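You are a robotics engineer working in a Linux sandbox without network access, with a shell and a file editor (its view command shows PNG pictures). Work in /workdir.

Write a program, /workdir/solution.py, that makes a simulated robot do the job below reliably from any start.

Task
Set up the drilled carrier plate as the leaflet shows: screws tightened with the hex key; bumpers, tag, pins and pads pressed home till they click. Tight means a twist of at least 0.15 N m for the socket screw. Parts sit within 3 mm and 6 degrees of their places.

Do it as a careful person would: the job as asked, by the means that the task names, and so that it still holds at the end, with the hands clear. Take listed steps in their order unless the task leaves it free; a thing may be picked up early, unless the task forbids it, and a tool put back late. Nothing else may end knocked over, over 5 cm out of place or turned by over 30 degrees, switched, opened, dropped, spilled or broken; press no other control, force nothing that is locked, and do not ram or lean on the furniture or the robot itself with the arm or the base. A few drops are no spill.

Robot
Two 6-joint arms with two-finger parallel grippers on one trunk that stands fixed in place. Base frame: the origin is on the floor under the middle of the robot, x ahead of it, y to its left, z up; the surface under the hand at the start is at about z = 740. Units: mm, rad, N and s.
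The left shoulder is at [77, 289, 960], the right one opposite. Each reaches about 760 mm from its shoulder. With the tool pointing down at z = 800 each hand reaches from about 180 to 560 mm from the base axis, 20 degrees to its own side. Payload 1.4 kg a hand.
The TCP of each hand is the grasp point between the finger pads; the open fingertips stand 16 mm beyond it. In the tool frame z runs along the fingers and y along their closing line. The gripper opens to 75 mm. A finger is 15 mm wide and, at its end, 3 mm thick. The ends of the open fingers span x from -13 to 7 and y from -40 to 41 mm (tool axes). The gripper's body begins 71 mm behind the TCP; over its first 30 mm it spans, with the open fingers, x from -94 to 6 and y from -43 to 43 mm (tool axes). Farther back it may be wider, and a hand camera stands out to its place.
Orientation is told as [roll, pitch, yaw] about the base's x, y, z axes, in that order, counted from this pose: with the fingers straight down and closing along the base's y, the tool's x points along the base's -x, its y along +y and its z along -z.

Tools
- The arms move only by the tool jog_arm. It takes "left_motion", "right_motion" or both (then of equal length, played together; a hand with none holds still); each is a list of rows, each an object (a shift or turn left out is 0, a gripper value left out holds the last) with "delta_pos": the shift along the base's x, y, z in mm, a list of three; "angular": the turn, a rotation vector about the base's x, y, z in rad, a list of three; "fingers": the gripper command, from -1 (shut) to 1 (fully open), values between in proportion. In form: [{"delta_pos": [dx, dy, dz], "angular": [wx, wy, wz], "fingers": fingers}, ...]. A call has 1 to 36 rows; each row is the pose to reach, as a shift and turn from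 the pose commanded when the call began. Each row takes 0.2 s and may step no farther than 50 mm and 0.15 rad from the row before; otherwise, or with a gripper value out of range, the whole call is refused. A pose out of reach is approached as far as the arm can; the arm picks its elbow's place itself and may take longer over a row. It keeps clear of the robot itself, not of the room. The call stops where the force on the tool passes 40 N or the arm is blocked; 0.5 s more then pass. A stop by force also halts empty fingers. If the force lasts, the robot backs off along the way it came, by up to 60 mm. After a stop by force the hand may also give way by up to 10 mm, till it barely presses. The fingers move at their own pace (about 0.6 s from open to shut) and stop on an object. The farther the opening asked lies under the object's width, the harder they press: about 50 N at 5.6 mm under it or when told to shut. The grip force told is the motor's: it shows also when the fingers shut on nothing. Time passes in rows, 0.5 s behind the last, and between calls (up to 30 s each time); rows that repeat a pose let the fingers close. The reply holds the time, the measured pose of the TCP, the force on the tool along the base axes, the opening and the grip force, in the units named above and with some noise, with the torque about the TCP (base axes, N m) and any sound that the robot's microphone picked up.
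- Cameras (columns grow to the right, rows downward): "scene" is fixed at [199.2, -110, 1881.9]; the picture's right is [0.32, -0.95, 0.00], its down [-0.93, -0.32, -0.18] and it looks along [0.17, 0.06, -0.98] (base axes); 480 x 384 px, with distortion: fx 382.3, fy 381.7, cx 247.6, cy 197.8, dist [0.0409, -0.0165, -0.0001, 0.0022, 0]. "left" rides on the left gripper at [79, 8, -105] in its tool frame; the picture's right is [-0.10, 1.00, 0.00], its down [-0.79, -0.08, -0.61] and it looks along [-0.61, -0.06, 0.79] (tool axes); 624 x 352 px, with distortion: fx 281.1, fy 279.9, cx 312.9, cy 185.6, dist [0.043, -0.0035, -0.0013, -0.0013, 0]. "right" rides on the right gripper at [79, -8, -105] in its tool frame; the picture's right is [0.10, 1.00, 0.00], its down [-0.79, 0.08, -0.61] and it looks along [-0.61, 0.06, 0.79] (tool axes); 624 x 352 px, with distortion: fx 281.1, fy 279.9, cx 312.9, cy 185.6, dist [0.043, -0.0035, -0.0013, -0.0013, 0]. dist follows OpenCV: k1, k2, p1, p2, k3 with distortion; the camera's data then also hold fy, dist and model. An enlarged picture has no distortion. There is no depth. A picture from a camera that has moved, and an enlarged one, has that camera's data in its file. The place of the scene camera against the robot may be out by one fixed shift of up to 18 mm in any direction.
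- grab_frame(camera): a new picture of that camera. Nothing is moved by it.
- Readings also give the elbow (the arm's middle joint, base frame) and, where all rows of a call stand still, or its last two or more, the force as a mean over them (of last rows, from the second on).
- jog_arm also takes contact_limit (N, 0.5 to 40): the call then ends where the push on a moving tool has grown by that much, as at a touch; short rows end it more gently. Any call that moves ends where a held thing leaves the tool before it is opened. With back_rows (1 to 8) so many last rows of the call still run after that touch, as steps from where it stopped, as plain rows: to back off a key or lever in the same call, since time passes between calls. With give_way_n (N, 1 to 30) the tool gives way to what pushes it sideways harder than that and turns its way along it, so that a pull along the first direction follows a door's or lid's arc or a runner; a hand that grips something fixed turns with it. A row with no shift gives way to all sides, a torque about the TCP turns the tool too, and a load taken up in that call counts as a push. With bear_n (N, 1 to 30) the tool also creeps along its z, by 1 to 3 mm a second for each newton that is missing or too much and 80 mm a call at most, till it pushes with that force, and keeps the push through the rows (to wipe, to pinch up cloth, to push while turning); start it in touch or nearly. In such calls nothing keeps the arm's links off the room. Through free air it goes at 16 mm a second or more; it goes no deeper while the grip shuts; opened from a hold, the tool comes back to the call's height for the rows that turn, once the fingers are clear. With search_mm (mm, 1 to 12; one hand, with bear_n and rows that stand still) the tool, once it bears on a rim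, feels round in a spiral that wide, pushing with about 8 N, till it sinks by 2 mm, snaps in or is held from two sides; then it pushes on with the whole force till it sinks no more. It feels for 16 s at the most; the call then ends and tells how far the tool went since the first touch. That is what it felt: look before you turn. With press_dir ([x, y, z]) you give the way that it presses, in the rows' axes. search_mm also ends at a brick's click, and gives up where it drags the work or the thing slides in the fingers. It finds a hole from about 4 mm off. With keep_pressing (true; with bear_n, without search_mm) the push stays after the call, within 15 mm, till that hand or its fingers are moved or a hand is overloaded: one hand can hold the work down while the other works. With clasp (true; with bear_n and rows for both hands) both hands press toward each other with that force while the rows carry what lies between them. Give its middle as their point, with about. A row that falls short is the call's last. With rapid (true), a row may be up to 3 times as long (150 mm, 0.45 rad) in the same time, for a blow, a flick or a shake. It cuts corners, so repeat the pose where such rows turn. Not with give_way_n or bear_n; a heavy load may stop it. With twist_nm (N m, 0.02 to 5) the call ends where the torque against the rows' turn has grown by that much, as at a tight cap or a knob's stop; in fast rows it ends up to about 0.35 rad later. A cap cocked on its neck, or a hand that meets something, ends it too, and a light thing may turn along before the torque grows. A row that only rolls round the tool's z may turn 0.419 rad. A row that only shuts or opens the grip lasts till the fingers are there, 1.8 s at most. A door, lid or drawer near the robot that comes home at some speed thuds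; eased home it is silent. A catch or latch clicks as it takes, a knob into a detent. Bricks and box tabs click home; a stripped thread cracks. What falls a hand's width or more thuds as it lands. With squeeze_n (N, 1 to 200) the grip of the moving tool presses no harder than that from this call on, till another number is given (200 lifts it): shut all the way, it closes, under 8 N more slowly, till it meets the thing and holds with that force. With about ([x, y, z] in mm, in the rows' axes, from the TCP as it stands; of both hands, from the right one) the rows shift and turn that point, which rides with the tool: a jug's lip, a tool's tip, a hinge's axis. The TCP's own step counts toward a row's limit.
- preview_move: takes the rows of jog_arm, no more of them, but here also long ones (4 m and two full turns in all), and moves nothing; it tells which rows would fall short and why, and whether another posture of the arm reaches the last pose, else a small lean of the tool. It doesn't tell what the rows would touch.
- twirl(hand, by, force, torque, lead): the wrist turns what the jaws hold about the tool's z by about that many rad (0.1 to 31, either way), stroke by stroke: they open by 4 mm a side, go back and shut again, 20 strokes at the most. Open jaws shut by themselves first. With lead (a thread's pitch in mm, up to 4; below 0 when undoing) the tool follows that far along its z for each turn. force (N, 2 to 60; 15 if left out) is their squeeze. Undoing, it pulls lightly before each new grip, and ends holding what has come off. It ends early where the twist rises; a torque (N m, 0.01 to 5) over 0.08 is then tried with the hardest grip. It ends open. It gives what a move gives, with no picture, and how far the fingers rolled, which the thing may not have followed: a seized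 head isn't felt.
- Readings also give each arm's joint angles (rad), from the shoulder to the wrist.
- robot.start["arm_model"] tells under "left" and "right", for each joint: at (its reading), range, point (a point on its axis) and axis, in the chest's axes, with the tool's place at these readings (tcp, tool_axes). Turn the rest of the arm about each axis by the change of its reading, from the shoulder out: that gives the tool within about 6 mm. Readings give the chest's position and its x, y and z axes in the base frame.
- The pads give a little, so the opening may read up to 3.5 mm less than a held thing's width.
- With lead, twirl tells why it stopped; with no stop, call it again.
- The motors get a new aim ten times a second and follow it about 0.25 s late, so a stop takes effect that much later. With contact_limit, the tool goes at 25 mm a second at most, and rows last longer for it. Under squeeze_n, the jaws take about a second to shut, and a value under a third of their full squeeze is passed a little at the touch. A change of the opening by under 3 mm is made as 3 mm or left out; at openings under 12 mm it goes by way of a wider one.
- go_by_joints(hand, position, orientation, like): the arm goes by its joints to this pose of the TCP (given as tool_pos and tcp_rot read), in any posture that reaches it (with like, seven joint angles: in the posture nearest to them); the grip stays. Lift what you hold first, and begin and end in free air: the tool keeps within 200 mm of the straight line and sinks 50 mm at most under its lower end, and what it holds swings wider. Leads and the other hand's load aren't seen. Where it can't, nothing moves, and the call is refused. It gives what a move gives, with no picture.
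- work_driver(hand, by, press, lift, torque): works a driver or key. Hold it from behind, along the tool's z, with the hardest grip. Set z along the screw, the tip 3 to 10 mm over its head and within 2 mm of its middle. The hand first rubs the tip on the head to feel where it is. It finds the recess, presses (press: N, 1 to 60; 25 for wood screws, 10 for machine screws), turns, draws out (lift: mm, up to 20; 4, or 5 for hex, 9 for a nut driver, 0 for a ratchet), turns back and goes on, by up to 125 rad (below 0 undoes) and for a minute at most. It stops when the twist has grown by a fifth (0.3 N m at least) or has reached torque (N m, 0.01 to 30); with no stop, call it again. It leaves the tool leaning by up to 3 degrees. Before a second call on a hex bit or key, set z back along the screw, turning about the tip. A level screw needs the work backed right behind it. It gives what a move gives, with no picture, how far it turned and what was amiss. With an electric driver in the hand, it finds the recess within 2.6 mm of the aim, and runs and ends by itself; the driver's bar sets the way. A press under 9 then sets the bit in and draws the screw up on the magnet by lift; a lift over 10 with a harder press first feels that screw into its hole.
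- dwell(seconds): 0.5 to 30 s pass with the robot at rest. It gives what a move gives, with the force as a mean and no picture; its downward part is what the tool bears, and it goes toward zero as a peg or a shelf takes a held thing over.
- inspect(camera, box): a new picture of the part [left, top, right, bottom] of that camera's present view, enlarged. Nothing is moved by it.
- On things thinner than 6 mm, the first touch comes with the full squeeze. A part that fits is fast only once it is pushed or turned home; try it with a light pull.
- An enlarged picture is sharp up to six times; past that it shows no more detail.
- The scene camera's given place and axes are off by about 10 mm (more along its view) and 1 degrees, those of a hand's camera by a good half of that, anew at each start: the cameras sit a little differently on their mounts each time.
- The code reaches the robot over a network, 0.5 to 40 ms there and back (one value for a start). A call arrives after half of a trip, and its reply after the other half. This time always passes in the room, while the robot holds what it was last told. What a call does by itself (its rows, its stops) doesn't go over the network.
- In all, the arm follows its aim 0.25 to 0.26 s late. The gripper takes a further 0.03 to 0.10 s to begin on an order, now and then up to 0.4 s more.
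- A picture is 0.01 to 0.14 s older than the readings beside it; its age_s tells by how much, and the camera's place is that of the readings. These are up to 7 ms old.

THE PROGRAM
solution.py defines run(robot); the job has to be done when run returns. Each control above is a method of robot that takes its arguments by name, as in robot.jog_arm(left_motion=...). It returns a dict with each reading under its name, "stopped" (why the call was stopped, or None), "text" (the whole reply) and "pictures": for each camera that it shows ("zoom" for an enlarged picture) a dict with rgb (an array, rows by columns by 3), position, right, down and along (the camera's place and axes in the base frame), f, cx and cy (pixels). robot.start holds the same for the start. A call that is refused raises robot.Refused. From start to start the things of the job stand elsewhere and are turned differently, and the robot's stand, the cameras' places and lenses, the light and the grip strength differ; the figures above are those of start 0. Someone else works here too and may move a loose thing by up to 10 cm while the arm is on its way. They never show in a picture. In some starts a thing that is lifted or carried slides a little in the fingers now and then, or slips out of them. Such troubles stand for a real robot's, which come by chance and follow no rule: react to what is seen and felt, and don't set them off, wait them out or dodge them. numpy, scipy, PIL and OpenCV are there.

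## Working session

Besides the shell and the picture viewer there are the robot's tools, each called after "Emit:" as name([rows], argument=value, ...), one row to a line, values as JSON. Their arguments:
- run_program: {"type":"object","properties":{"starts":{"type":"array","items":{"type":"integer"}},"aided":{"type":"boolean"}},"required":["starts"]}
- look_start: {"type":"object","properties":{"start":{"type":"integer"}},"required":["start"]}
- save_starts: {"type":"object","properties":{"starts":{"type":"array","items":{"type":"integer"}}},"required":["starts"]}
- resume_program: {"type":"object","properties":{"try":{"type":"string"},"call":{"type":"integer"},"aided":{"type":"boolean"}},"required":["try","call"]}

Start 0 reads:
t: 0.0
left_tool_pos: [309.9, 114.2, 968.0]
left_tcp_rot: [0.009, 0.019, -0.003]
left_wrist_force: [-0.3, -0.8, 0.2]
left_torque: [0.01, 0.0, 0.01]
left_grip_width: 74.9
left_finger_force: 0.1
left_joint angles: [0.562, 0.311, 0.0, 1.515, 1.337, 1.567, 0.559]
left_elbow: [145.0, 246.0, 1210.9]
right_tool_pos: [265.0, -462.0, 966.0]
right_tcp_rot: [-0.012, 0.0, -0.002]
right_wrist_force: [-0.4, 0.4, -0.7]
right_torque: [-0.02, 0.01, -0.01]
right_grip_width: 74.9
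right_finger_force: 0.0
right_joint angles: [-0.572, 0.089, 0.0, 1.787, 1.258, 1.581, -0.569]
right_elbow: [96.9, -324.1, 1223.0]
chest position: [0.1, -0.0, 960.1]
chest axes: [[1.0, 0.0004, 0.0], [-0.0004, 1.0, 0.0], [0.0, 0.0, 1.0]]
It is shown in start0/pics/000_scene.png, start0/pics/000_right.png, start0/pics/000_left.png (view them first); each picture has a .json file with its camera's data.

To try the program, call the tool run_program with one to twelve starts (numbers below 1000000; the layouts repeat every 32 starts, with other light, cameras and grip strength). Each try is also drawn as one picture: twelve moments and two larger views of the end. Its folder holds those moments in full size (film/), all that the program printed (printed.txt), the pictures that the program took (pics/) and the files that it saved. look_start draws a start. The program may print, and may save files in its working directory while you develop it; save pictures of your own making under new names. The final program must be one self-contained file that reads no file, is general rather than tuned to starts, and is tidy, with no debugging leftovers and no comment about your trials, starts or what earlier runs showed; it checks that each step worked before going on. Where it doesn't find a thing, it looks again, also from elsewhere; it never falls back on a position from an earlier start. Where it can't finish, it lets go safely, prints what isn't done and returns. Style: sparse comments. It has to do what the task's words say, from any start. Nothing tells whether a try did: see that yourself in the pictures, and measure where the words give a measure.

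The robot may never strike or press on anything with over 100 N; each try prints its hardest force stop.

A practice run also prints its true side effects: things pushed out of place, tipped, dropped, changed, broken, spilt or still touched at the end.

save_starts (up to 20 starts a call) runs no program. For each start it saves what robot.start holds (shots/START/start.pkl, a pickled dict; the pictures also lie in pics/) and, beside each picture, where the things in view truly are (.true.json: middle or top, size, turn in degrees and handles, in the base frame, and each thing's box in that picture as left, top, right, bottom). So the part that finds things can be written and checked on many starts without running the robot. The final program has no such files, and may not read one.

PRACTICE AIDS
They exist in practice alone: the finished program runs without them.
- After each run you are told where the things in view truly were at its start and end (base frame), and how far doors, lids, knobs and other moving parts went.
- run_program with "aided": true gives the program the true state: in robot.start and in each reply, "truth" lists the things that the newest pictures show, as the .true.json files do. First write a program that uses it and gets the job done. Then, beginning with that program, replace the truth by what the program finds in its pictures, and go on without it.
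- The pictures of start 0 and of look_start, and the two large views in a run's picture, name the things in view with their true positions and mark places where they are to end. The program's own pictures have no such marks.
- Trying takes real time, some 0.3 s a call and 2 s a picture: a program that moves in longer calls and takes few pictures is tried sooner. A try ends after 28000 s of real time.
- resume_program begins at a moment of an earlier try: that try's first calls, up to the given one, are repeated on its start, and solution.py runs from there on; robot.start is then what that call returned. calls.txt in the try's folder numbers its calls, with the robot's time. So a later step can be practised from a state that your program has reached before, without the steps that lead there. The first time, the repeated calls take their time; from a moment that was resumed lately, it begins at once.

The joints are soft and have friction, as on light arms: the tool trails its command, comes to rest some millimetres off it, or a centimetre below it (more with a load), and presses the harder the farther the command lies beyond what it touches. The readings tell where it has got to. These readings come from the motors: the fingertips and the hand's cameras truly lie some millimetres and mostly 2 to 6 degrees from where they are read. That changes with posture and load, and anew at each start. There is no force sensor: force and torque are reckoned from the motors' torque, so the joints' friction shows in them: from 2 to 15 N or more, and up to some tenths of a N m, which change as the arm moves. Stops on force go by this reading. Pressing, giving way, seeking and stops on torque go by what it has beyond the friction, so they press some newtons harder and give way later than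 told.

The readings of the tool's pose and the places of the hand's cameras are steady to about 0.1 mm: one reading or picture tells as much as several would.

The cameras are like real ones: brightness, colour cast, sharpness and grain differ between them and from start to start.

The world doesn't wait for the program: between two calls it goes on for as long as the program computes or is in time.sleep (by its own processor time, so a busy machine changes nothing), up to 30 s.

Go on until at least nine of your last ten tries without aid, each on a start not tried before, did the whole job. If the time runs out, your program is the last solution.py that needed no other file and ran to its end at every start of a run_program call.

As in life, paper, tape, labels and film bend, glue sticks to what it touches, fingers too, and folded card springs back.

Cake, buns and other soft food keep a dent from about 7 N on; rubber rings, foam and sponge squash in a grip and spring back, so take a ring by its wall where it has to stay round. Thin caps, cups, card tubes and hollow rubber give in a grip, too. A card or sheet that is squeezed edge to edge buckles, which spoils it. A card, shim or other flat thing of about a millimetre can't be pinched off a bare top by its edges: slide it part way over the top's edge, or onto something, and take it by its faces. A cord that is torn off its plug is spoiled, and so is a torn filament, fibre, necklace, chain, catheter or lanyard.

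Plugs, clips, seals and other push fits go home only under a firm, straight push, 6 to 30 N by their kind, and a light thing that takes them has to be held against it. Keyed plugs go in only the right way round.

```bash
cd /workdir; ls -laR . | head -50; cat start0/pics/*.json; nproc; free -g; python3 -c "import cv2, scipy, numpy; print(cv2.__version__, scipy.__version__, numpy.__version__)"
```

```text
.:
total 16
drwxr-xr-x  4 agent agent 4096 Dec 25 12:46 .
drwxr-xr-x 22 root  root  4096 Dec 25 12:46 ..
drwxr-xr-x  2 agent agent 4096 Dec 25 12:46 pics
drwxr-xr-x  3 agent agent 4096 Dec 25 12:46 start0

./pics:
total 8
drwxr-xr-x 2 agent agent 4096 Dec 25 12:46 .
drwxr-xr-x 4 agent agent 4096 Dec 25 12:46 ..

./start0:
total 12
drwxr-xr-x 3 agent agent 4096 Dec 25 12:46 .
drwxr-xr-x 4 agent agent 4096 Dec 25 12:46 ..
drwxr-xr-x 2 agent agent 4096 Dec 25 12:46 pics

./start0/pics:
total 928
drwxr-xr-x 2 agent agent   4096 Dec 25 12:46 .
drwxr-xr-x 3 agent agent   4096 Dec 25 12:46 ..
-rw-r--r-- 1 agent agent    276 Jan  1  1970 000_left.json
-rw-r--r-- 1 agent agent 355693 Jan  1  1970 000_left.png
-rw-r--r-- 1 agent agent    277 Jan  1  1970 000_right.json
-rw-r--r-- 1 agent agent 308397 Jan  1  1970 000_right.png
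-rw-r--r-- 1 agent agent    275 Jan  1  1970 000_scene.json
-rw-r--r-- 1 agent agent 261984 Jan  1  1970 000_scene.png
{"position": [232.5, 121.5, 1075.5], "right": [0.1002, 0.9949, 0.0065], "down": [0.7992, -0.0844, 0.5951], "along": [0.5926, -0.0544, -0.8037], "f": 281.1, "cx": 312.9, "cy": 185.6, "fy": 279.9, "dist": [0.043, -0.0035, -0.0013, -0.0013, 0], "model": "radial", "age_s": 0.042}{"position": [184.6, -468.3, 1071.0], "right": [-0.0961, 0.9953, -0.0112], "down": [0.7876, 0.0829, 0.6106], "along": [0.6087, 0.0498, -0.7918], "f": 281.1, "cx": 312.9, "cy": 185.6, "fy": 279.9, "dist": [0.043, -0.0035, -0.0013, -0.0013, 0], "model": "radial", "age_s": 0.051}{"position": [199.2, -110.0, 1881.9], "right": [0.324, -0.9461, 0.0], "down": [-0.9304, -0.3186, -0.1811], "along": [0.1713, 0.0587, -0.9835], "f": 382.3, "cx": 247.6, "cy": 197.8, "fy": 381.7, "dist": [0.0409, -0.0165, -0.0001, 0.0022, 0], "model": "radial", "age_s": 0.054}2
               total        used        free      shared  buff/cache   available
Mem:               3           0           3           0           0           3
Swap:              0           0           0
4.12.0 1.16.1 2.3.5
```

View /workdir/start0/pics/000_scene.png

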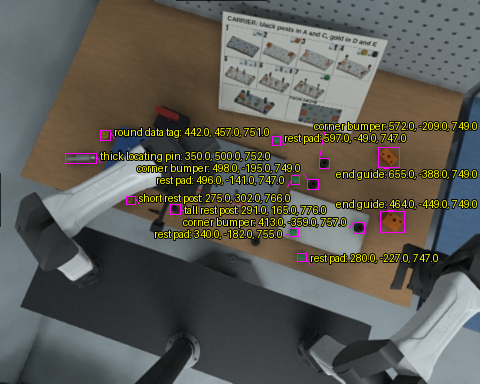

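View /workdir/start0/pics/000_right.png

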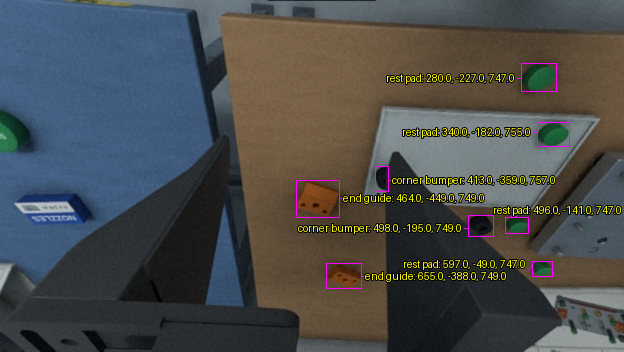

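View /workdir/start0/pics/000_left.png

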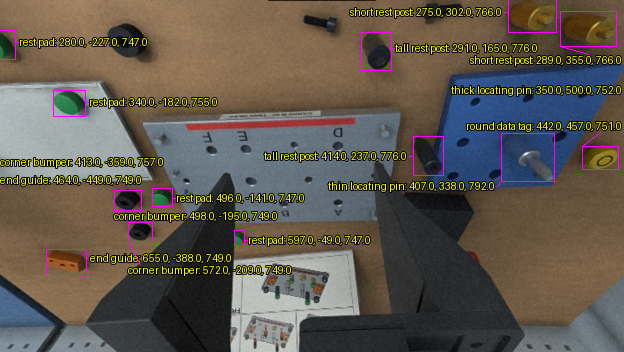

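Emit:
save_starts(starts=[0,1,2,3,4,5,6,7,8,9,10,11,12,13,14,15])

```text
shots/0: start.pkl, pics/000_scene.true.json, pics/000_right.true.json, pics/000_left.true.json
shots/1: start.pkl, pics/000_scene.true.json, pics/000_right.true.json, pics/000_left.true.json
shots/2: start.pkl, pics/000_scene.true.json, pics/000_right.true.json, pics/000_left.true.json
shots/3: start.pkl, pics/000_scene.true.json, pics/000_right.true.json, pics/000_left.true.json
shots/4: start.pkl, pics/000_scene.true.json, pics/000_right.true.json, pics/000_left.true.json
shots/5: start.pkl, pics/000_scene.true.json, pics/000_right.true.json, pics/000_left.true.json
shots/6: start.pkl, pics/000_scene.true.json, pics/000_right.true.json, pics/000_left.true.json
shots/7: start.pkl, pics/000_scene.true.json, pics/000_right.true.json, pics/000_left.true.json
shots/8: start.pkl, pics/000_scene.true.json, pics/000_right.true.json, pics/000_left.true.json
shots/9: start.pkl, pics/000_scene.true.json, pics/000_right.true.json, pics/000_left.true.json
shots/10: start.pkl, pics/000_scene.true.json, pics/000_right.true.json, pics/000_left.true.json
shots/11: start.pkl, pics/000_scene.true.json, pics/000_right.true.json, pics/000_left.true.json
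shots/12: start.pkl, pics/000_scene.true.json, pics/000_right.true.json, pics/000_left.true.json
shots/13: start.pkl, pics/000_scene.true.json, pics/000_right.true.json, pics/000_left.true.json
shots/14: start.pkl, pics/000_scene.true.json, pics/000_right.true.json, pics/000_left.true.json
shots/15: start.pkl, pics/000_scene.true.json, pics/000_right.true.json, pics/000_left.true.json
```

Emit:
save_starts(starts=[16,17,18,19,20,21,22,23,24,25,26,27,28,29,30,31])

```text
shots/16: start.pkl, pics/000_scene.true.json, pics/000_right.true.json, pics/000_left.true.json
shots/17: start.pkl, pics/000_scene.true.json, pics/000_right.true.json, pics/000_left.true.json
shots/18: start.pkl, pics/000_scene.true.json, pics/000_right.true.json, pics/000_left.true.json
shots/19: start.pkl, pics/000_scene.true.json, pics/000_right.true.json, pics/000_left.true.json
shots/20: start.pkl, pics/000_scene.true.json, pics/000_right.true.json, pics/000_left.true.json
shots/21: start.pkl, pics/000_scene.true.json, pics/000_right.true.json, pics/000_left.true.json
shots/22: start.pkl, pics/000_scene.true.json, pics/000_right.true.json, pics/000_left.true.json
shots/23: start.pkl, pics/000_scene.true.json, pics/000_right.true.json, pics/000_left.true.json
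shots/24: start.pkl, pics/000_scene.true.json, pics/000_right.true.json, pics/000_left.true.json
shots/25: start.pkl, pics/000_scene.true.json, pics/000_right.true.json, pics/000_left.true.json
shots/26: start.pkl, pics/000_scene.true.json, pics/000_right.true.json, pics/000_left.true.json
shots/27: start.pkl, pics/000_scene.true.json, pics/000_right.true.json, pics/000_left.true.json
shots/28: start.pkl, pics/000_scene.true.json, pics/000_right.true.json, pics/000_left.true.json
shots/29: start.pkl, pics/000_scene.true.json, pics/000_right.true.json, pics/000_left.true.json
shots/30: start.pkl, pics/000_scene.true.json, pics/000_right.true.json, pics/000_left.true.json
shots/31: start.pkl, pics/000_scene.true.json, pics/000_right.true.json, pics/000_left.true.json
```

```bash
cd /workdir; ls -la shots/0 shots/0/pics; cat shots/0/pics/000_scene.true.json; echo; cat shots/0/pics/000_left.true.json; echo; python3 -c "
import pickle
d=pickle.load(open('shots/0/start.pkl','rb'))
for k,v in d.items():
    if k=='pictures':
        for c,p in v.items(): print(c,{a:(b.shape if hasattr(b,'shape') else b) for a,b in p.items()})
    else: print(k,':',v)
"
```

```text
shots/0:
total 1844
drwxr-xr-x  3 agent agent    4096 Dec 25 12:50 .
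drwxr-xr-x 34 agent agent    4096 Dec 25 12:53 ..
drwxr-xr-x  2 agent agent    4096 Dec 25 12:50 pics
-rw-r--r--  1 agent agent 1875817 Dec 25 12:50 start.pkl

shots/0/pics:
total 932
drwxr-xr-x 2 agent agent   4096 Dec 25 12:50 .
drwxr-xr-x 3 agent agent   4096 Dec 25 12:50 ..
-rw-r--r-- 1 agent agent    276 Jan  1  1970 000_left.json
-rw-r--r-- 1 agent agent 349666 Jan  1  1970 000_left.png
-rw-r--r-- 1 agent agent   2759 Jan  1  1970 000_left.true.json
-rw-r--r-- 1 agent agent    277 Jan  1  1970 000_right.json
-rw-r--r-- 1 agent agent 316056 Jan  1  1970 000_right.png
-rw-r--r-- 1 agent agent   2540 Jan  1  1970 000_right.true.json
-rw-r--r-- 1 agent agent    275 Jan  1  1970 000_scene.json
-rw-r--r-- 1 agent agent 249216 Jan  1  1970 000_scene.png
-rw-r--r-- 1 agent agent   2685 Jan  1  1970 000_scene.true.json
{"time_s": 0.0, "things": [{"name": "tall rest post", "centre": [414.0, 237.0, 776.0], "size": [20.0, 20.0, 73.0], "yaw": -124.0, "tilt": 0, "foot_top_z": [740.0, 813.0]}, {"name": "tall rest post", "centre": [291.0, 165.0, 776.0], "size": [20.0, 20.0, 73.0], "yaw": 169.0, "tilt": 0, "foot_top_z": [740.0, 813.0], "box": [170, 204, 180, 214]}, {"name": "short rest post", "centre": [289.0, 355.0, 766.0], "size": [20.0, 20.0, 53.0], "yaw": 116.0, "tilt": 0, "foot_top_z": [740.0, 793.0]}, {"name": "short rest post", "centre": [275.0, 302.0, 766.0], "size": [20.0, 20.0, 53.0], "yaw": -35.0, "tilt": 0, "foot_top_z": [740.0, 793.0], "box": [126, 196, 135, 204]}, {"name": "end guide", "centre": [464.0, -449.0, 749.0], "size": [42.0, 50.0, 18.0], "yaw": -19.0, "tilt": 0, "foot_top_z": [740.0, 758.0], "box": [380, 211, 404, 232]}, {"name": "end guide", "centre": [655.0, -388.0, 749.0], "size": [42.0, 50.0, 18.0], "yaw": 153.0, "tilt": 0, "foot_top_z": [740.0, 758.0], "box":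 [378, 147, 399, 167]}, {"name": "rest pad", "centre": [597.0, -49.0, 747.0], "size": [24.0, 24.0, 15.0], "yaw": 4.0, "tilt": 0, "foot_top_z": [740.0, 755.0], "box": [272, 136, 280, 145]}, {"name": "rest pad", "centre": [496.0, -141.0, 747.0], "size": [24.0, 24.0, 15.0], "yaw": 92.0, "tilt": 0, "foot_top_z": [740.0, 755.0], "box": [291, 175, 299, 184]}, {"name": "rest pad", "centre": [340.0, -182.0, 755.0], "size": [24.0, 24.0, 15.0], "yaw": 68.0, "tilt": 0, "foot_top_z": [748.0, 763.0], "box": [289, 228, 298, 236]}, {"name": "rest pad", "centre": [280.0, -227.0, 747.0], "size": [24.0, 24.0, 15.0], "yaw": -113.0, "tilt": 0, "foot_top_z": [740.0, 755.0], "box": [297, 253, 306, 261]}, {"name": "thin locating pin", "centre": [407.0, 338.0, 792.0], "size": [20.0, 20.0, 90.0], "yaw": -89.0, "tilt": 0, "foot_top_z": [747.0, 837.0]}, {"name": "thick locating pin", "centre": [350.0, 500.0, 752.0], "size": [24.0, 24.0, 90.0], "yaw": 113.0, "tilt": 90, "foot_top_z": [740.0, 764.0], "box": [65, 153, 96, 163]}, {"name": "round data tag", "centre": [442.0, 457.0, 751.0], "size": [28.0, 28.0, 23.0], "yaw": 156.0, "tilt": 0, "foot_top_z": [740.0, 763.0], "box": [100, 130, 110, 140]}, {"name": "corner bumper", "centre": [413.0, -359.0, 757.0], "size": [28.0, 28.0, 18.0], "yaw": 11.0, "tilt": 0, "foot_top_z": [748.0, 766.0], "box": [353, 222, 364, 233]}, {"name": "corner bumper", "centre": [498.0, -195.0, 749.0], "size": [28.0, 28.0, 18.0], "yaw": 140.0, "tilt": 0, "foot_top_z": [740.0, 758.0], "box": [307, 179, 318, 189]}, {"name": "corner bumper", "centre": [572.0, -209.0, 749.0], "size": [28.0, 28.0, 18.0], "yaw": -111.0, "tilt": 0, "foot_top_z": [740.0, 758.0], "box": [319, 158, 329, 168]}]}
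{"time_s": 0.0, "things": [{"name": "tall rest post", "centre": [414.0, 237.0, 776.0], "size": [20.0, 20.0, 73.0], "yaw": -124.0, "tilt": 0, "foot_top_z": [740.0, 813.0], "box": [413, 136, 443, 175]}, {"name": "tall rest post", "centre": [291.0, 165.0, 776.0], "size": [20.0, 20.0, 73.0], "yaw": 169.0, "tilt": 0, "foot_top_z": [740.0, 813.0], "box": [361, 32, 391, 70]}, {"name": "short rest post", "centre": [289.0, 355.0, 766.0], "size": [20.0, 20.0, 53.0], "yaw": 116.0, "tilt": 0, "foot_top_z": [740.0, 793.0], "box": [560, 11, 616, 46]}, {"name": "short rest post", "centre": [275.0, 302.0, 766.0], "size": [20.0, 20.0, 53.0], "yaw": -35.0, "tilt": 0, "foot_top_z": [740.0, 793.0], "box": [508, -2, 556, 32]}, {"name": "end guide", "centre": [464.0, -449.0, 749.0], "size": [42.0, 50.0, 18.0], "yaw": -19.0, "tilt": 0, "foot_top_z": [740.0, 758.0], "box": [-30, 188, -25, 200]}, {"name": "end guide", "centre": [655.0, -388.0, 749.0], "size": [42.0, 50.0, 18.0], "yaw": 153.0, "tilt": 0, "foot_top_z": [740.0, 758.0], "box": [46, 249, 86, 273]}, {"name": "rest pad", "centre": [597.0, -49.0, 747.0], "size": [24.0, 24.0, 15.0], "yaw": 4.0, "tilt": 0, "foot_top_z": [740.0, 755.0], "box": [234, 230, 244, 245]}, {"name": "rest pad", "centre": [496.0, -141.0, 747.0], "size": [24.0, 24.0, 15.0], "yaw": 92.0, "tilt": 0, "foot_top_z": [740.0, 755.0], "box": [152, 188, 172, 206]}, {"name": "rest pad", "centre": [340.0, -182.0, 755.0], "size": [24.0, 24.0, 15.0], "yaw": 68.0, "tilt": 0, "foot_top_z": [748.0, 763.0], "box": [53, 90, 85, 116]}, {"name": "rest pad", "centre": [280.0, -227.0, 747.0], "size": [24.0, 24.0, 15.0], "yaw": -113.0, "tilt": 0, "foot_top_z": [740.0, 755.0], "box": [-27, 30, 15, 59]}, {"name": "thin locating pin", "centre": [407.0, 338.0, 792.0], "size": [20.0, 20.0, 90.0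], "yaw": -89.0, "tilt": 0, "foot_top_z": [747.0, 837.0], "box": [501, 133, 554, 181]}, {"name": "thick locating pin", "centre": [350.0, 500.0, 752.0], "size": [24.0, 24.0, 90.0], "yaw": 113.0, "tilt": 90, "foot_top_z": [740.0, 764.0], "box": [636, 82, 655, 104]}, {"name": "round data tag", "centre": [442.0, 457.0, 751.0], "size": [28.0, 28.0, 23.0], "yaw": 156.0, "tilt": 0, "foot_top_z": [740.0, 763.0], "box": [582, 146, 618, 169]}, {"name": "corner bumper", "centre": [413.0, -359.0, 757.0], "size": [28.0, 28.0, 18.0], "yaw": 11.0, "tilt": 0, "foot_top_z": [748.0, 766.0], "box": [-31, 148, -11, 172]}, {"name": "corner bumper", "centre": [498.0, -195.0, 749.0], "size": [28.0, 28.0, 18.0], "yaw": 140.0, "tilt": 0, "foot_top_z": [740.0, 758.0], "box": [114, 190, 141, 210]}, {"name": "corner bumper", "centre": [572.0, -209.0, 749.0], "size": [28.0, 28.0, 18.0], "yaw": -111.0, "tilt": 0, "foot_top_z": [740.0, 758.0], "box": [128, 222, 152, 241]}]}
stopped : None
text : t: 0.0
left_tool_pos: [309.9, 114.2, 968.0]
left_tcp_rot: [0.009, 0.019, -0.003]
left_wrist_force: [-0.3, -0.8, 0.2]
left_torque: [0.01, 0.0, 0.01]
left_grip_width: 74.9
left_finger_force: 0.1
left_joint angles: [0.562, 0.311, 0.0, 1.515, 1.337, 1.567, 0.559]
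left_elbow: [145.0, 246.0, 1210.9]
right_tool_pos: [265.0, -462.0, 966.0]
right_tcp_rot: [-0.012, 0.0, -0.002]
right_wrist_force: [-0.4, 0.4, -0.7]
right_torque: [-0.02, 0.01, -0.01]
right_grip_width: 74.9
right_finger_force: 0.0
right_joint angles: [-0.572, 0.089, 0.0, 1.787, 1.258, 1.581, -0.569]
right_elbow: [96.9, -324.1, 1223.0]
chest position: [0.1, -0.0, 960.1]
chest axes: [[1.0, 0.0004, 0.0], [-0.0004, 1.0, 0.0], [0.0, 0.0, 1.0]]
t : 0.0
left_tool_pos : [309.9, 114.2, 968.0]
left_tcp_rot : [0.009, 0.019, -0.003]
left_wrist_force : [-0.3, -0.8, 0.2]
left_torque : [0.01, 0.0, 0.01]
left_grip_width : 74.9
left_finger_force : 0.1
left_joint angles : [0.562, 0.311, 0.0, 1.515, 1.337, 1.567, 0.559]
left_elbow : [145.0, 246.0, 1210.9]
right_tool_pos : [265.0, -462.0, 966.0]
right_tcp_rot : [-0.012, 0.0, -0.002]
right_wrist_force : [-0.4, 0.4, -0.7]
right_torque : [-0.02, 0.01, -0.01]
right_grip_width : 74.9
right_finger_force : 0.0
right_joint angles : [-0.572, 0.089, 0.0, 1.787, 1.258, 1.581, -0.569]
right_elbow : [96.9, -324.1, 1223.0]
chest position : [0.1, -0.0, 960.1]
chest axes : [[1.0, 0.0004, 0.0], [-0.0004, 1.0, 0.0], [0.0, 0.0, 1.0]]
scene {'position': (3,), 'right': (3,), 'down': (3,), 'along': (3,), 'f': 382.3, 'cx': 247.6, 'cy': 197.8, 'fy': 381.7, 'dist': (5,), 'model': 'radial', 'age_s': 0.054, 'rgb': (384, 480, 3)}
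right {'position': (3,), 'right': (3,), 'down': (3,), 'along': (3,), 'f': 281.1, 'cx': 312.9, 'cy': 185.6, 'fy': 279.9, 'dist': (5,), 'model': 'radial', 'age_s': 0.051, 'rgb': (352, 624, 3)}
left {'position': (3,), 'right': (3,), 'down': (3,), 'along': (3,), 'f': 281.1, 'cx': 312.9, 'cy': 185.6, 'fy': 279.9, 'dist': (5,), 'model': 'radial', 'age_s': 0.042, 'rgb': (352, 624, 3)}
arm_model : {'left': {'at': [0.56269, 0.31119, 0.0, 1.51512, 1.33657, 1.56696, 0.5592], 'range': [[-2.58309, 3.01942], [-1.53589, 2.05949], [0.0, 0.0], [0.03491, 3.05433], [-1.53589, 1.53589], [0.03491, 3.10669], [-2.05949, 2.05949]], 'point': [[60.0, 300.0, -40.9], [76.9, 289.3, 0.0], [76.9, 289.3, 0.0], [145.3, 246.2, 251.3], [358.6, 111.6, 247.5], [390.7, 91.4, 172.6], [356.5, 112.8, 138.2]], 'axis': [[0.0, 0.0, -1.0], [0.5335, 0.8458, 0.0], [0.0, 0.0, 0.0], [0.5335, 0.8458, 0.0], [0.5335, 0.8458, 0.0], [0.8456, -0.5334, -0.0213], [0.02, -0.0081, 0.9998]], 'slides': [False, False, False, False, False, False, False], 'tcp': [309.9, 114.0, 8.1], 'tool_axes': [[-0.9998, 0.0035, 0.02], [0.0036, 1.0, 0.0081], [-0.02, 0.0081, -0.9998]]}, 'right': {'at': [-0.57229, 0.08988, 0.0, 1.78739, 1.25821, 1.58074, -0.56985], 'range': [[-2.58309, 3.01942], [-1.53589, 2.05949], [0.0, 0.0], [0.03491, 3.05433], [-1.53589, 1.53589], [0.03491, 3.10669], [-2.05949, 2.05949]], 'point': [[60.0, -300.0, -40.9], [76.8, -310.8, 0.0], [76.8, -310.8, 0.0], [96.7, -323.6, 262.9], [308.3, -460.0, 246.2], [341.9, -481.6, 172.5], [308.7, -460.6, 136.9]], 'axis': [[0.0, 0.0, 1.0], [0.5416, 0.8406, 0.0], [0.0, 0.0, 0.0], [0.5416, 0.8406, 0.0], [0.5416, 0.8406, 0.0], [-0.8406, 0.5416, -0.0062], [-0.0002, -0.0118, -0.9999]], 'slides': [False, False, False, False, False, False, False], 'tcp': [264.7, -462.1, 6.0], 'tool_axes': [[-1.0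, 0.0026, 0.0002], [0.0026, 0.9999, -0.0118], [-0.0002, -0.0118, -0.9999]]}}
```

```bash
cd /workdir; mkdir -p v; python3 -c "
import cv2, numpy as np
for s0 in (0,4):
    ims=[cv2.resize(cv2.imread(f'shots/{s}/pics/000_scene.png'),None,fx=2,fy=2,interpolation=cv2.INTER_CUBIC) for s in range(s0,s0+4)]
    cv2.imwrite(f'v/sc{s0}.png',np.vstack([np.hstack(ims[:2]),np.hstack(ims[2:])]))
"
```

```text
(no output)
```

View /workdir/v/sc0.png

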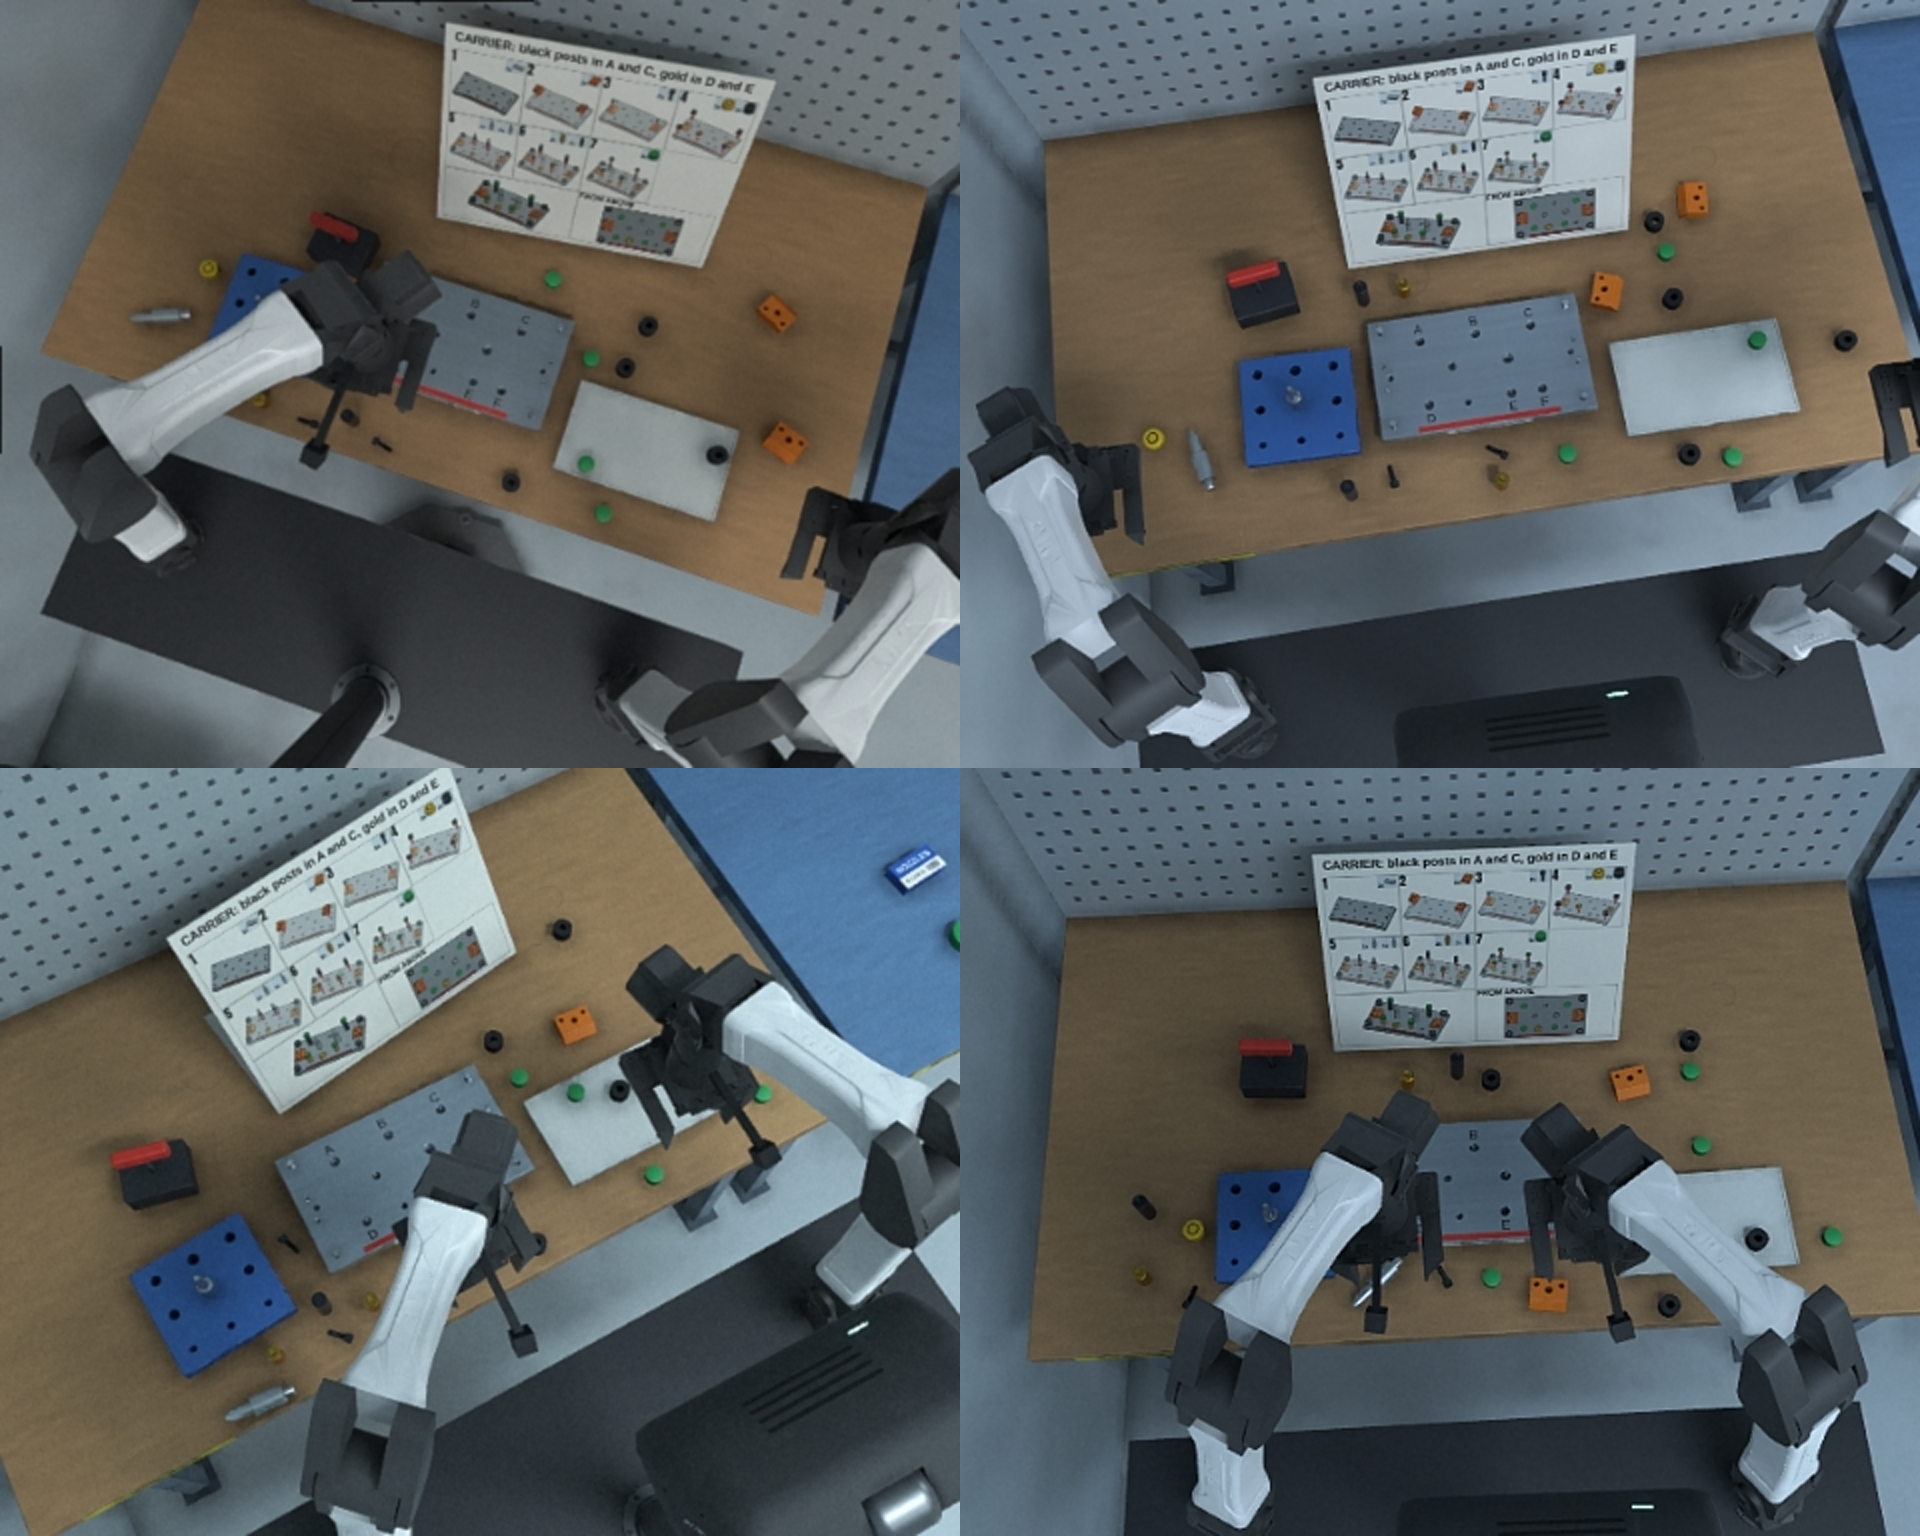

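```bash
cd /workdir; python3 -c "
import cv2, numpy as np
for k,s0 in enumerate((4,13,22)):
    ims=[cv2.resize(cv2.imread(f'shots/{s}/pics/000_scene.png'),None,fx=1.35,fy=1.35,interpolation=cv2.INTER_CUBIC) for s in range(s0,s0+9)]
    cv2.imwrite(f'v/sc{s0}.png',np.vstack([np.hstack(ims[i:i+3]) for i in (0,3,6)]))
"
cat > solution.py <<'E'
import numpy as np
def run(robot):
    print(robot.start.get('truth'))
    print([m for m in dir(robot) if not m.startswith('__')])
    r=robot.jog_arm(left_motion=[{"delta_pos":[-5*i,35*i,0]} for i in range(1,11)])
    print(r['text'], list(r['pictures']))
    for box in ([220,8,390,138],[220,10,305,75],[300,20,390,85],[215,60,300,125],[285,75,365,135],[190,130,295,220],[140,95,200,145],[95,120,175,200]):
        r=robot.inspect(camera='scene',box=box)
        print(r['text'], {k:(v.shape if k=='rgb' else v) for k,v in r['pictures']['zoom'].items()})
E
```

```text
(no output)
```

View /workdir/v/sc4.png

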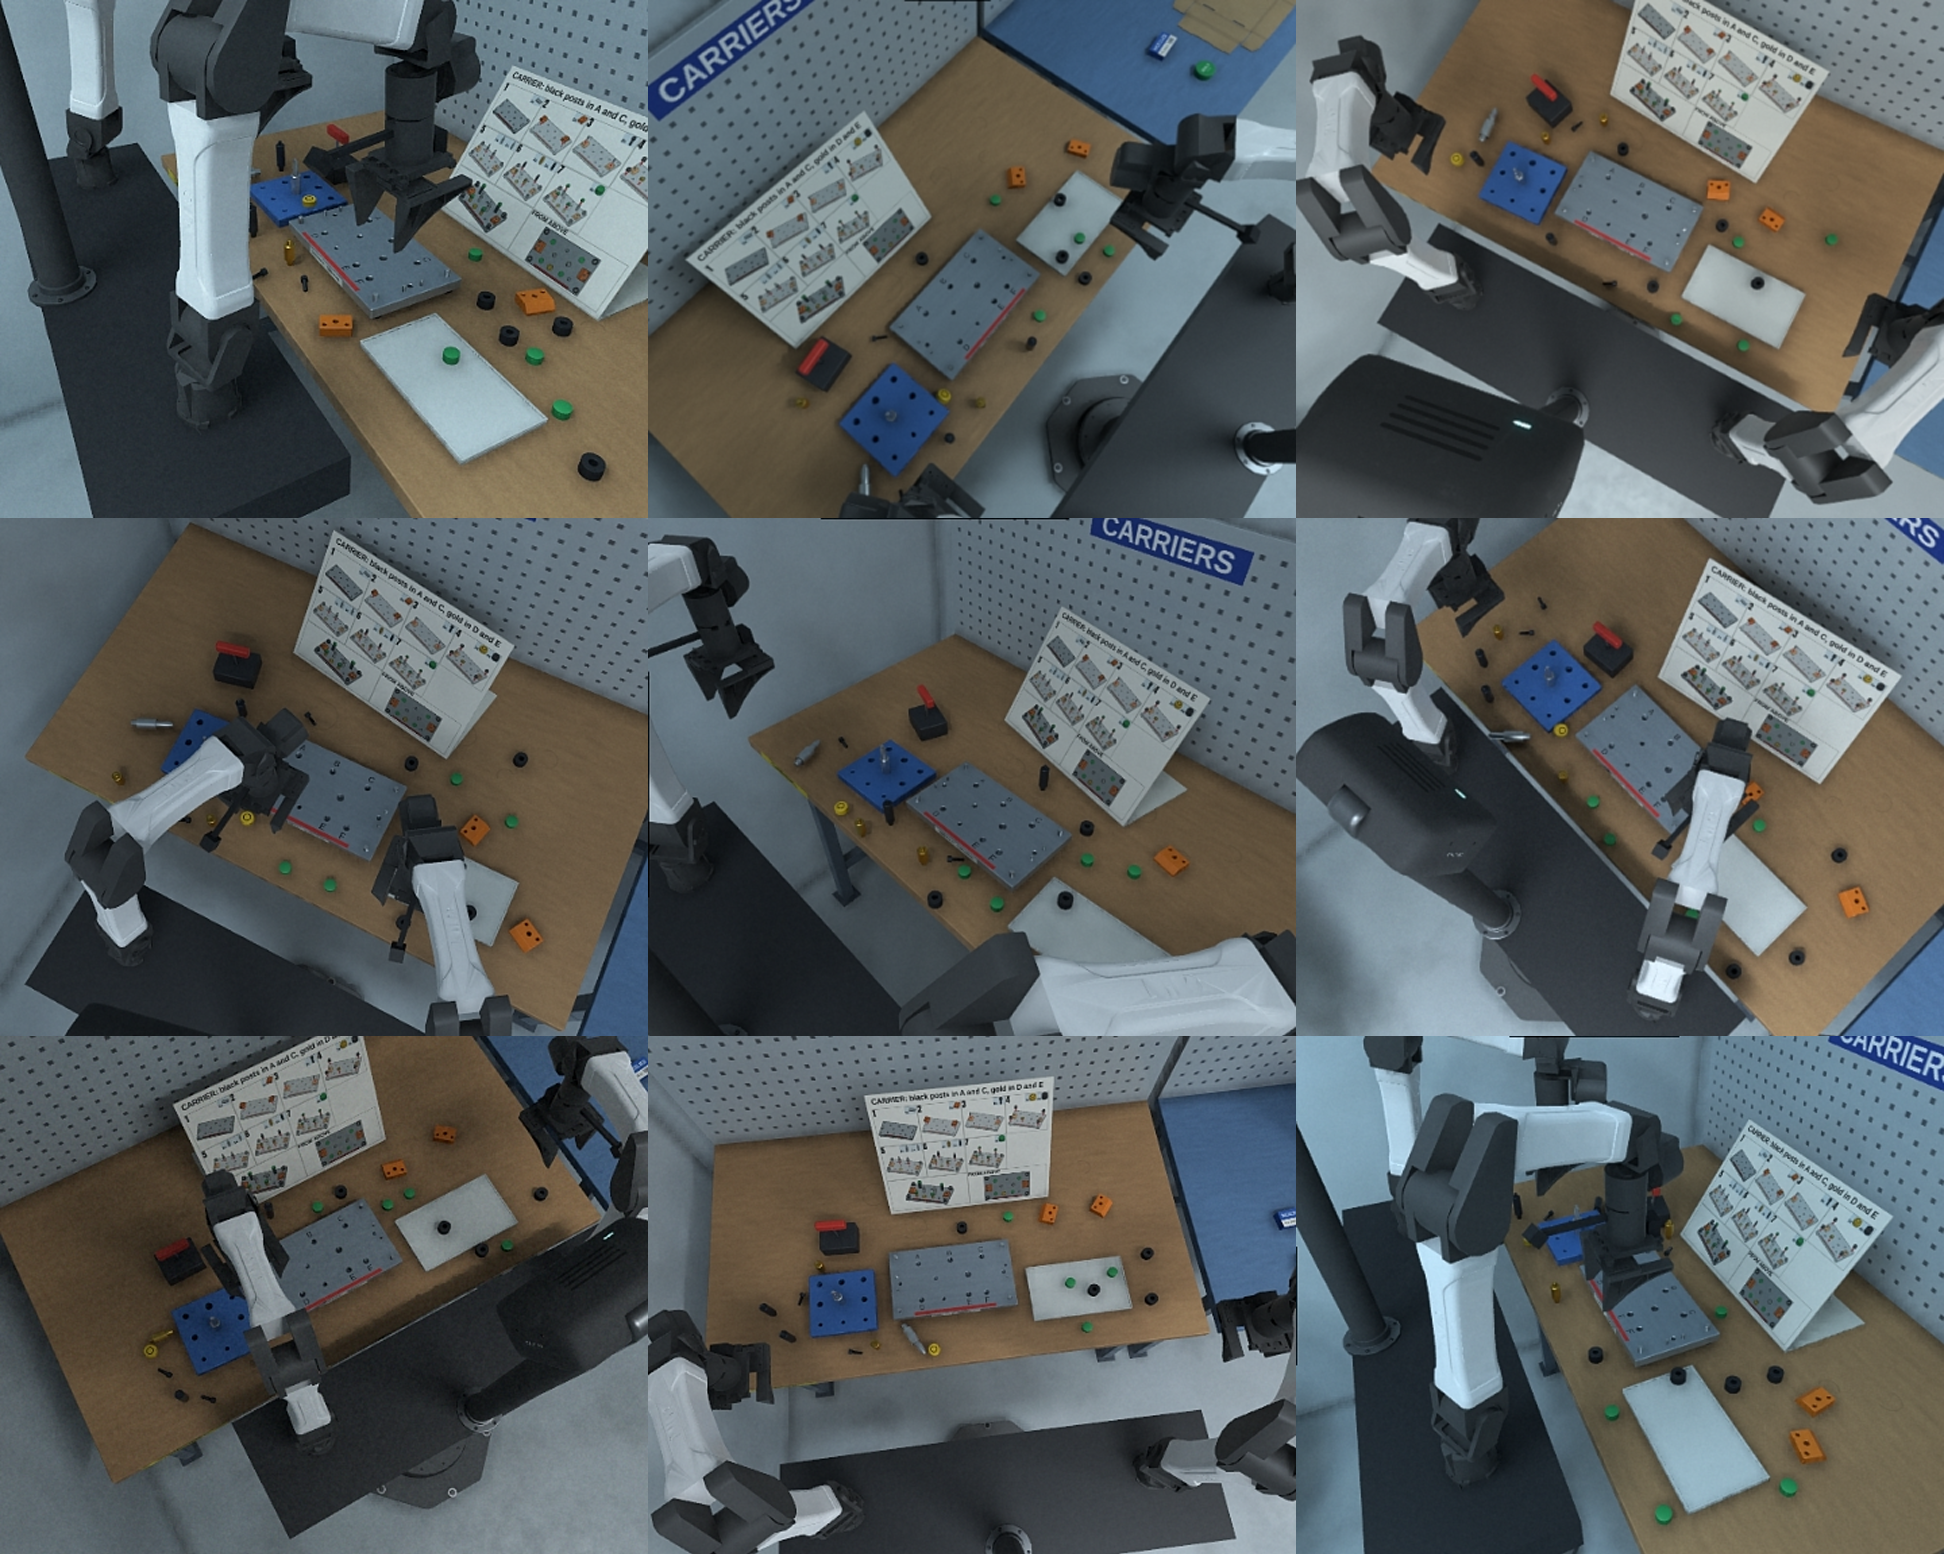

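Emit:
run_program(starts=[0], aided=true)

```text
start 0: the program ran to its end; ended at 3 s after 9 calls; force stops 0; side effects: none; picture: runs/003_start0/film.png
truly, at the start (base frame, mm): tall rest post middle [414.0, 237.0, 776.0], turned -124.0 degrees; tall rest post middle [291.0, 165.0, 776.0], turned 169.0 degrees; short rest post middle [289.0, 355.0, 766.0], turned 116.0 degrees; short rest post middle [275.0, 302.0, 766.0], turned -35.0 degrees; end guide middle [464.0, -449.0, 749.0], turned -19.0 degrees; end guide middle [655.0, -388.0, 749.0], turned 153.0 degrees; rest pad middle [597.0, -49.0, 747.0], turned 4.0 degrees; rest pad middle [496.0, -141.0, 747.0], turned 92.0 degrees; rest pad middle [340.0, -182.0, 755.0], turned 68.0 degrees; rest pad middle [280.0, -227.0, 747.0], turned -113.0 degrees; thin locating pin middle [407.0, 338.0, 792.0], turned -89.0 degrees; thick locating pin middle [350.0, 500.0, 752.0], turned 113.0 degrees; round data tag middle [442.0, 457.0, 751.0], turned 156.0 degrees; corner bumper middle [413.0, -359.0, 757.0], turned 11.0 degrees; corner bumper middle [498.0, -195.0, 749.0], turned 140.0 degrees; corner bumper middle [572.0, -209.0, 749.0], turned -111.0 degrees
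truly, at the end (base frame, mm): tall rest post middle [414.0, 237.0, 776.0], turned -124.0 degrees; tall rest post middle [291.0, 165.0, 776.0], turned 169.0 degrees; short rest post middle [289.0, 355.0, 766.0], turned 116.0 degrees; short rest post middle [275.0, 302.0, 766.0], turned -35.0 degrees; end guide middle [464.0, -449.0, 749.0], turned -19.0 degrees; end guide middle [655.0, -388.0, 749.0], turned 153.0 degrees; rest pad middle [597.0, -49.0, 747.0], turned 4.0 degrees; rest pad middle [496.0, -141.0, 747.0], turned 92.0 degrees; rest pad middle [340.0, -182.0, 755.0], turned 68.0 degrees; rest pad middle [280.0, -227.0, 747.0], turned -113.0 degrees; thin locating pin middle [407.0, 338.0, 792.0], turned -89.0 degrees; thick locating pin middle [350.0, 500.0, 752.0], turned 113.0 degrees; round data tag middle [442.0, 457.0, 751.0], turned 156.0 degrees; corner bumper middle [413.0, -359.0, 757.0], turned 11.0 degrees; corner bumper middle [498.0, -195.0, 749.0], turned 140.0 degrees; corner bumper middle [572.0, -209.0, 749.0], turned -111.0 degrees
960.1]
chest axes: [[1.0, 0.0, 0.0], [0.0, 1.0, 0.0], [0.0, 0.0, 1.0]] []
2.84 times; it has an f, cx and cy of its own {'position': array([ 199.2, -110. , 1881.9]), 'right': array([ 0.324 , -0.9461,  0.    ]), 'down': array([-0.9304, -0.3186, -0.1811]), 'along': array([ 0.1713,  0.0587, -0.9835]), 'f': 1087.4, 'cx': 78.5, 'cy': 544.3, 'age_s': 0.035, 'rgb': (384, 480, 3)}
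5.68 times; it has an f, cx and cy of its own {'position': array([ 199.2, -110. , 1881.9]), 'right': array([ 0.324 , -0.9461,  0.    ]), 'down': array([-0.9304, -0.3186, -0.1811]), 'along': array([ 0.1713,  0.0587, -0.9835]), 'f': 2171.8, 'cx': 156.4, 'cy': 1069.0, 'age_s': 0.032, 'rgb': (384, 480, 3)}
5.39 times; it has an f, cx and cy of its own {'position': array([ 199.2, -110. , 1881.9]), 'right': array([ 0.324 , -0.9461,  0.    ]), 'down': array([-0.9304, -0.3186, -0.1811]), 'along': array([ 0.1713,  0.0587, -0.9835]), 'f': 2060.2, 'cx': -278.8, 'cy': 968.7, 'age_s': 0.052, 'rgb': (384, 480, 3)}
5.66 times; it has an f, cx and cy of its own {'position': array([ 199.2, -110. , 1881.9]), 'right': array([ 0.324 , -0.9461,  0.    ]), 'down': array([-0.9304, -0.3186, -0.1811]), 'along': array([ 0.1713,  0.0587, -0.9835]), 'f': 2163.4, 'cx': 184.4, 'cy': 786.1, 'age_s': 0.029, 'rgb': (384, 480, 3)}
6.04 times; it has an f, cx and cy of its own {'position': array([ 199.2, -110. , 1881.9]), 'right': array([ 0.324 , -0.9461,  0.    ]), 'down': array([-0.9304, -0.3186, -0.1811]), 'along': array([ 0.1713,  0.0587, -0.9835]), 'f': 2307.9, 'cx': -224.1, 'cy': 750.1, 'age_s': 0.036, 'rgb': (384, 480, 3)}
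4.26 times; it has an f, cx and cy of its own {'position': array([ 199.2, -110. , 1881.9]), 'right': array([ 0.324 , -0.9461,  0.    ]), 'down': array([-0.9304, -0.3186, -0.1811]), 'along': array([ 0.1713,  0.0587, -0.9835]), 'f': 1630.2, 'cx': 261.8, 'cy': 289.1, 'age_s': 0.056, 'rgb': (384, 480, 3)}
7.69 times; it has an f, cx and cy of its own {'position': array([ 199.2, -110. , 1881.9]), 'right': array([ 0.324 , -0.9461,  0.    ]), 'down': array([-0.9304, -0.3186, -0.1811]), 'along': array([ 0.1713,  0.0587, -0.9835]), 'f': 2940.2, 'cx': 835.7, 'cy': 789.3, 'age_s': 0.042, 'rgb': (384, 480, 3)}
4.80 times; it has an f, cx and cy of its own {'position': array([ 199.2, -110. , 1881.9]), 'right': array([ 0.324 , -0.9461,  0.    ]), 'down': array([-0.9304, -0.3186, -0.1811]), 'along': array([ 0.1713,  0.0587, -0.9835]), 'f': 1836.9, 'cx': 779.4, 'cy': 373.3, 'age_s': 0.029, 'rgb': (384, 480, 3)}
```

```bash
cd /workdir; ls -R runs/003_start0; head -c 1500 runs/003_start0/printed.txt; grep -n "^\['" runs/003_start0/printed.txt; cat runs/003_start0/calls.txt; python3 -c "
import cv2, numpy as np,glob
fs=sorted(glob.glob('runs/003_start0/pics/*zoom*.png'))
ims=[cv2.resize(cv2.imread(f),None,fx=2,fy=2,interpolation=cv2.INTER_CUBIC) for f in fs]
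cv2.imwrite('v/a.png',np.vstack([np.hstack(ims[1:3]),np.hstack(ims[3:5])]))
cv2.imwrite('v/b.png',np.vstack([np.hstack([ims[0],ims[5]]),np.hstack(ims[6:8])]))
"
```

```text
runs/003_start0:
calls.txt
film
film.png
pics
printed.txt
solution.py

runs/003_start0/film:
00_0s.png
01_0s.png
02_0s.png
03_0s.png
04_0s.png
05_0s.png
06_3s.png
07_3s.png
08_3s.png
09_3s.png
10_3s.png
11_3s.png

runs/003_start0/pics:
000_left.json
000_left.png
000_right.json
000_right.png
000_scene.json
000_scene.png
002_zoom.json
002_zoom.png
003_zoom.json
003_zoom.png
004_zoom.json
004_zoom.png
005_zoom.json
005_zoom.png
006_zoom.json
006_zoom.png
007_zoom.json
007_zoom.png
008_zoom.json
008_zoom.png
009_zoom.json
009_zoom.png
[{'name': 'tall rest post', 'centre': [414.0, 237.0, 776.0], 'size': [20.0, 20.0, 73.0], 'yaw': -124.0, 'tilt': 0, 'foot_top_z': [740.0, 813.0]}, {'name': 'tall rest post', 'centre': [291.0, 165.0, 776.0], 'size': [20.0, 20.0, 73.0], 'yaw': 169.0, 'tilt': 0, 'foot_top_z': [740.0, 813.0]}, {'name': 'short rest post', 'centre': [289.0, 355.0, 766.0], 'size': [20.0, 20.0, 53.0], 'yaw': 116.0, 'tilt': 0, 'foot_top_z': [740.0, 793.0]}, {'name': 'short rest post', 'centre': [275.0, 302.0, 766.0], 'size': [20.0, 20.0, 53.0], 'yaw': -35.0, 'tilt': 0, 'foot_top_z': [740.0, 793.0]}, {'name': 'end guide', 'centre': [464.0, -449.0, 749.0], 'size': [42.0, 50.0, 18.0], 'yaw': -19.0, 'tilt': 0, 'foot_top_z': [740.0, 758.0]}, {'name': 'end guide', 'centre': [655.0, -388.0, 749.0], 'size': [42.0, 50.0, 18.0], 'yaw': 153.0, 'tilt': 0, 'foot_top_z': [740.0, 758.0]}, {'name': 'rest pad', 'centre': [597.0, -49.0, 747.0], 'size': [24.0, 24.0, 15.0], 'yaw': 4.0, 'tilt': 0, 'foot_top_z': [740.0, 755.0]}, {'name': 'rest pad', 'centre': [496.0, -141.0, 747.0], 'size': [24.0, 24.0, 15.0], 'yaw': 92.0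, 'tilt': 0, 'foot_top_z': [740.0, 755.0]}, {'name': 'rest pad', 'centre': [340.0, -182.0, 755.0], 'size': [24.0, 24.0, 15.0], 'yaw': 68.0, 'tilt': 0, 'foot_top_z': [748.0, 763.0]}, {'name': 'rest pad', 'centre': [280.0, -227.0, 747.0], 'size': [24.0, 24.0, 15.0], 'yaw': -113.0, 'tilt': 0, 'foot_top_z': [740.0, 755.0]}, {'name': 'thin locating pin', 'centre': [407.0, 338.0, 792.0], 'size': [20.0, 20.0, 90.02:['Refused', '_answer', '_n', 'start']
1 2.6 s jog_arm
2 2.6 s inspect
3 2.6 s inspect
4 2.6 s inspect
5 2.6 s inspect
6 2.7 s inspect
7 2.7 s inspect
8 2.7 s inspect
9 2.7 s inspect
```

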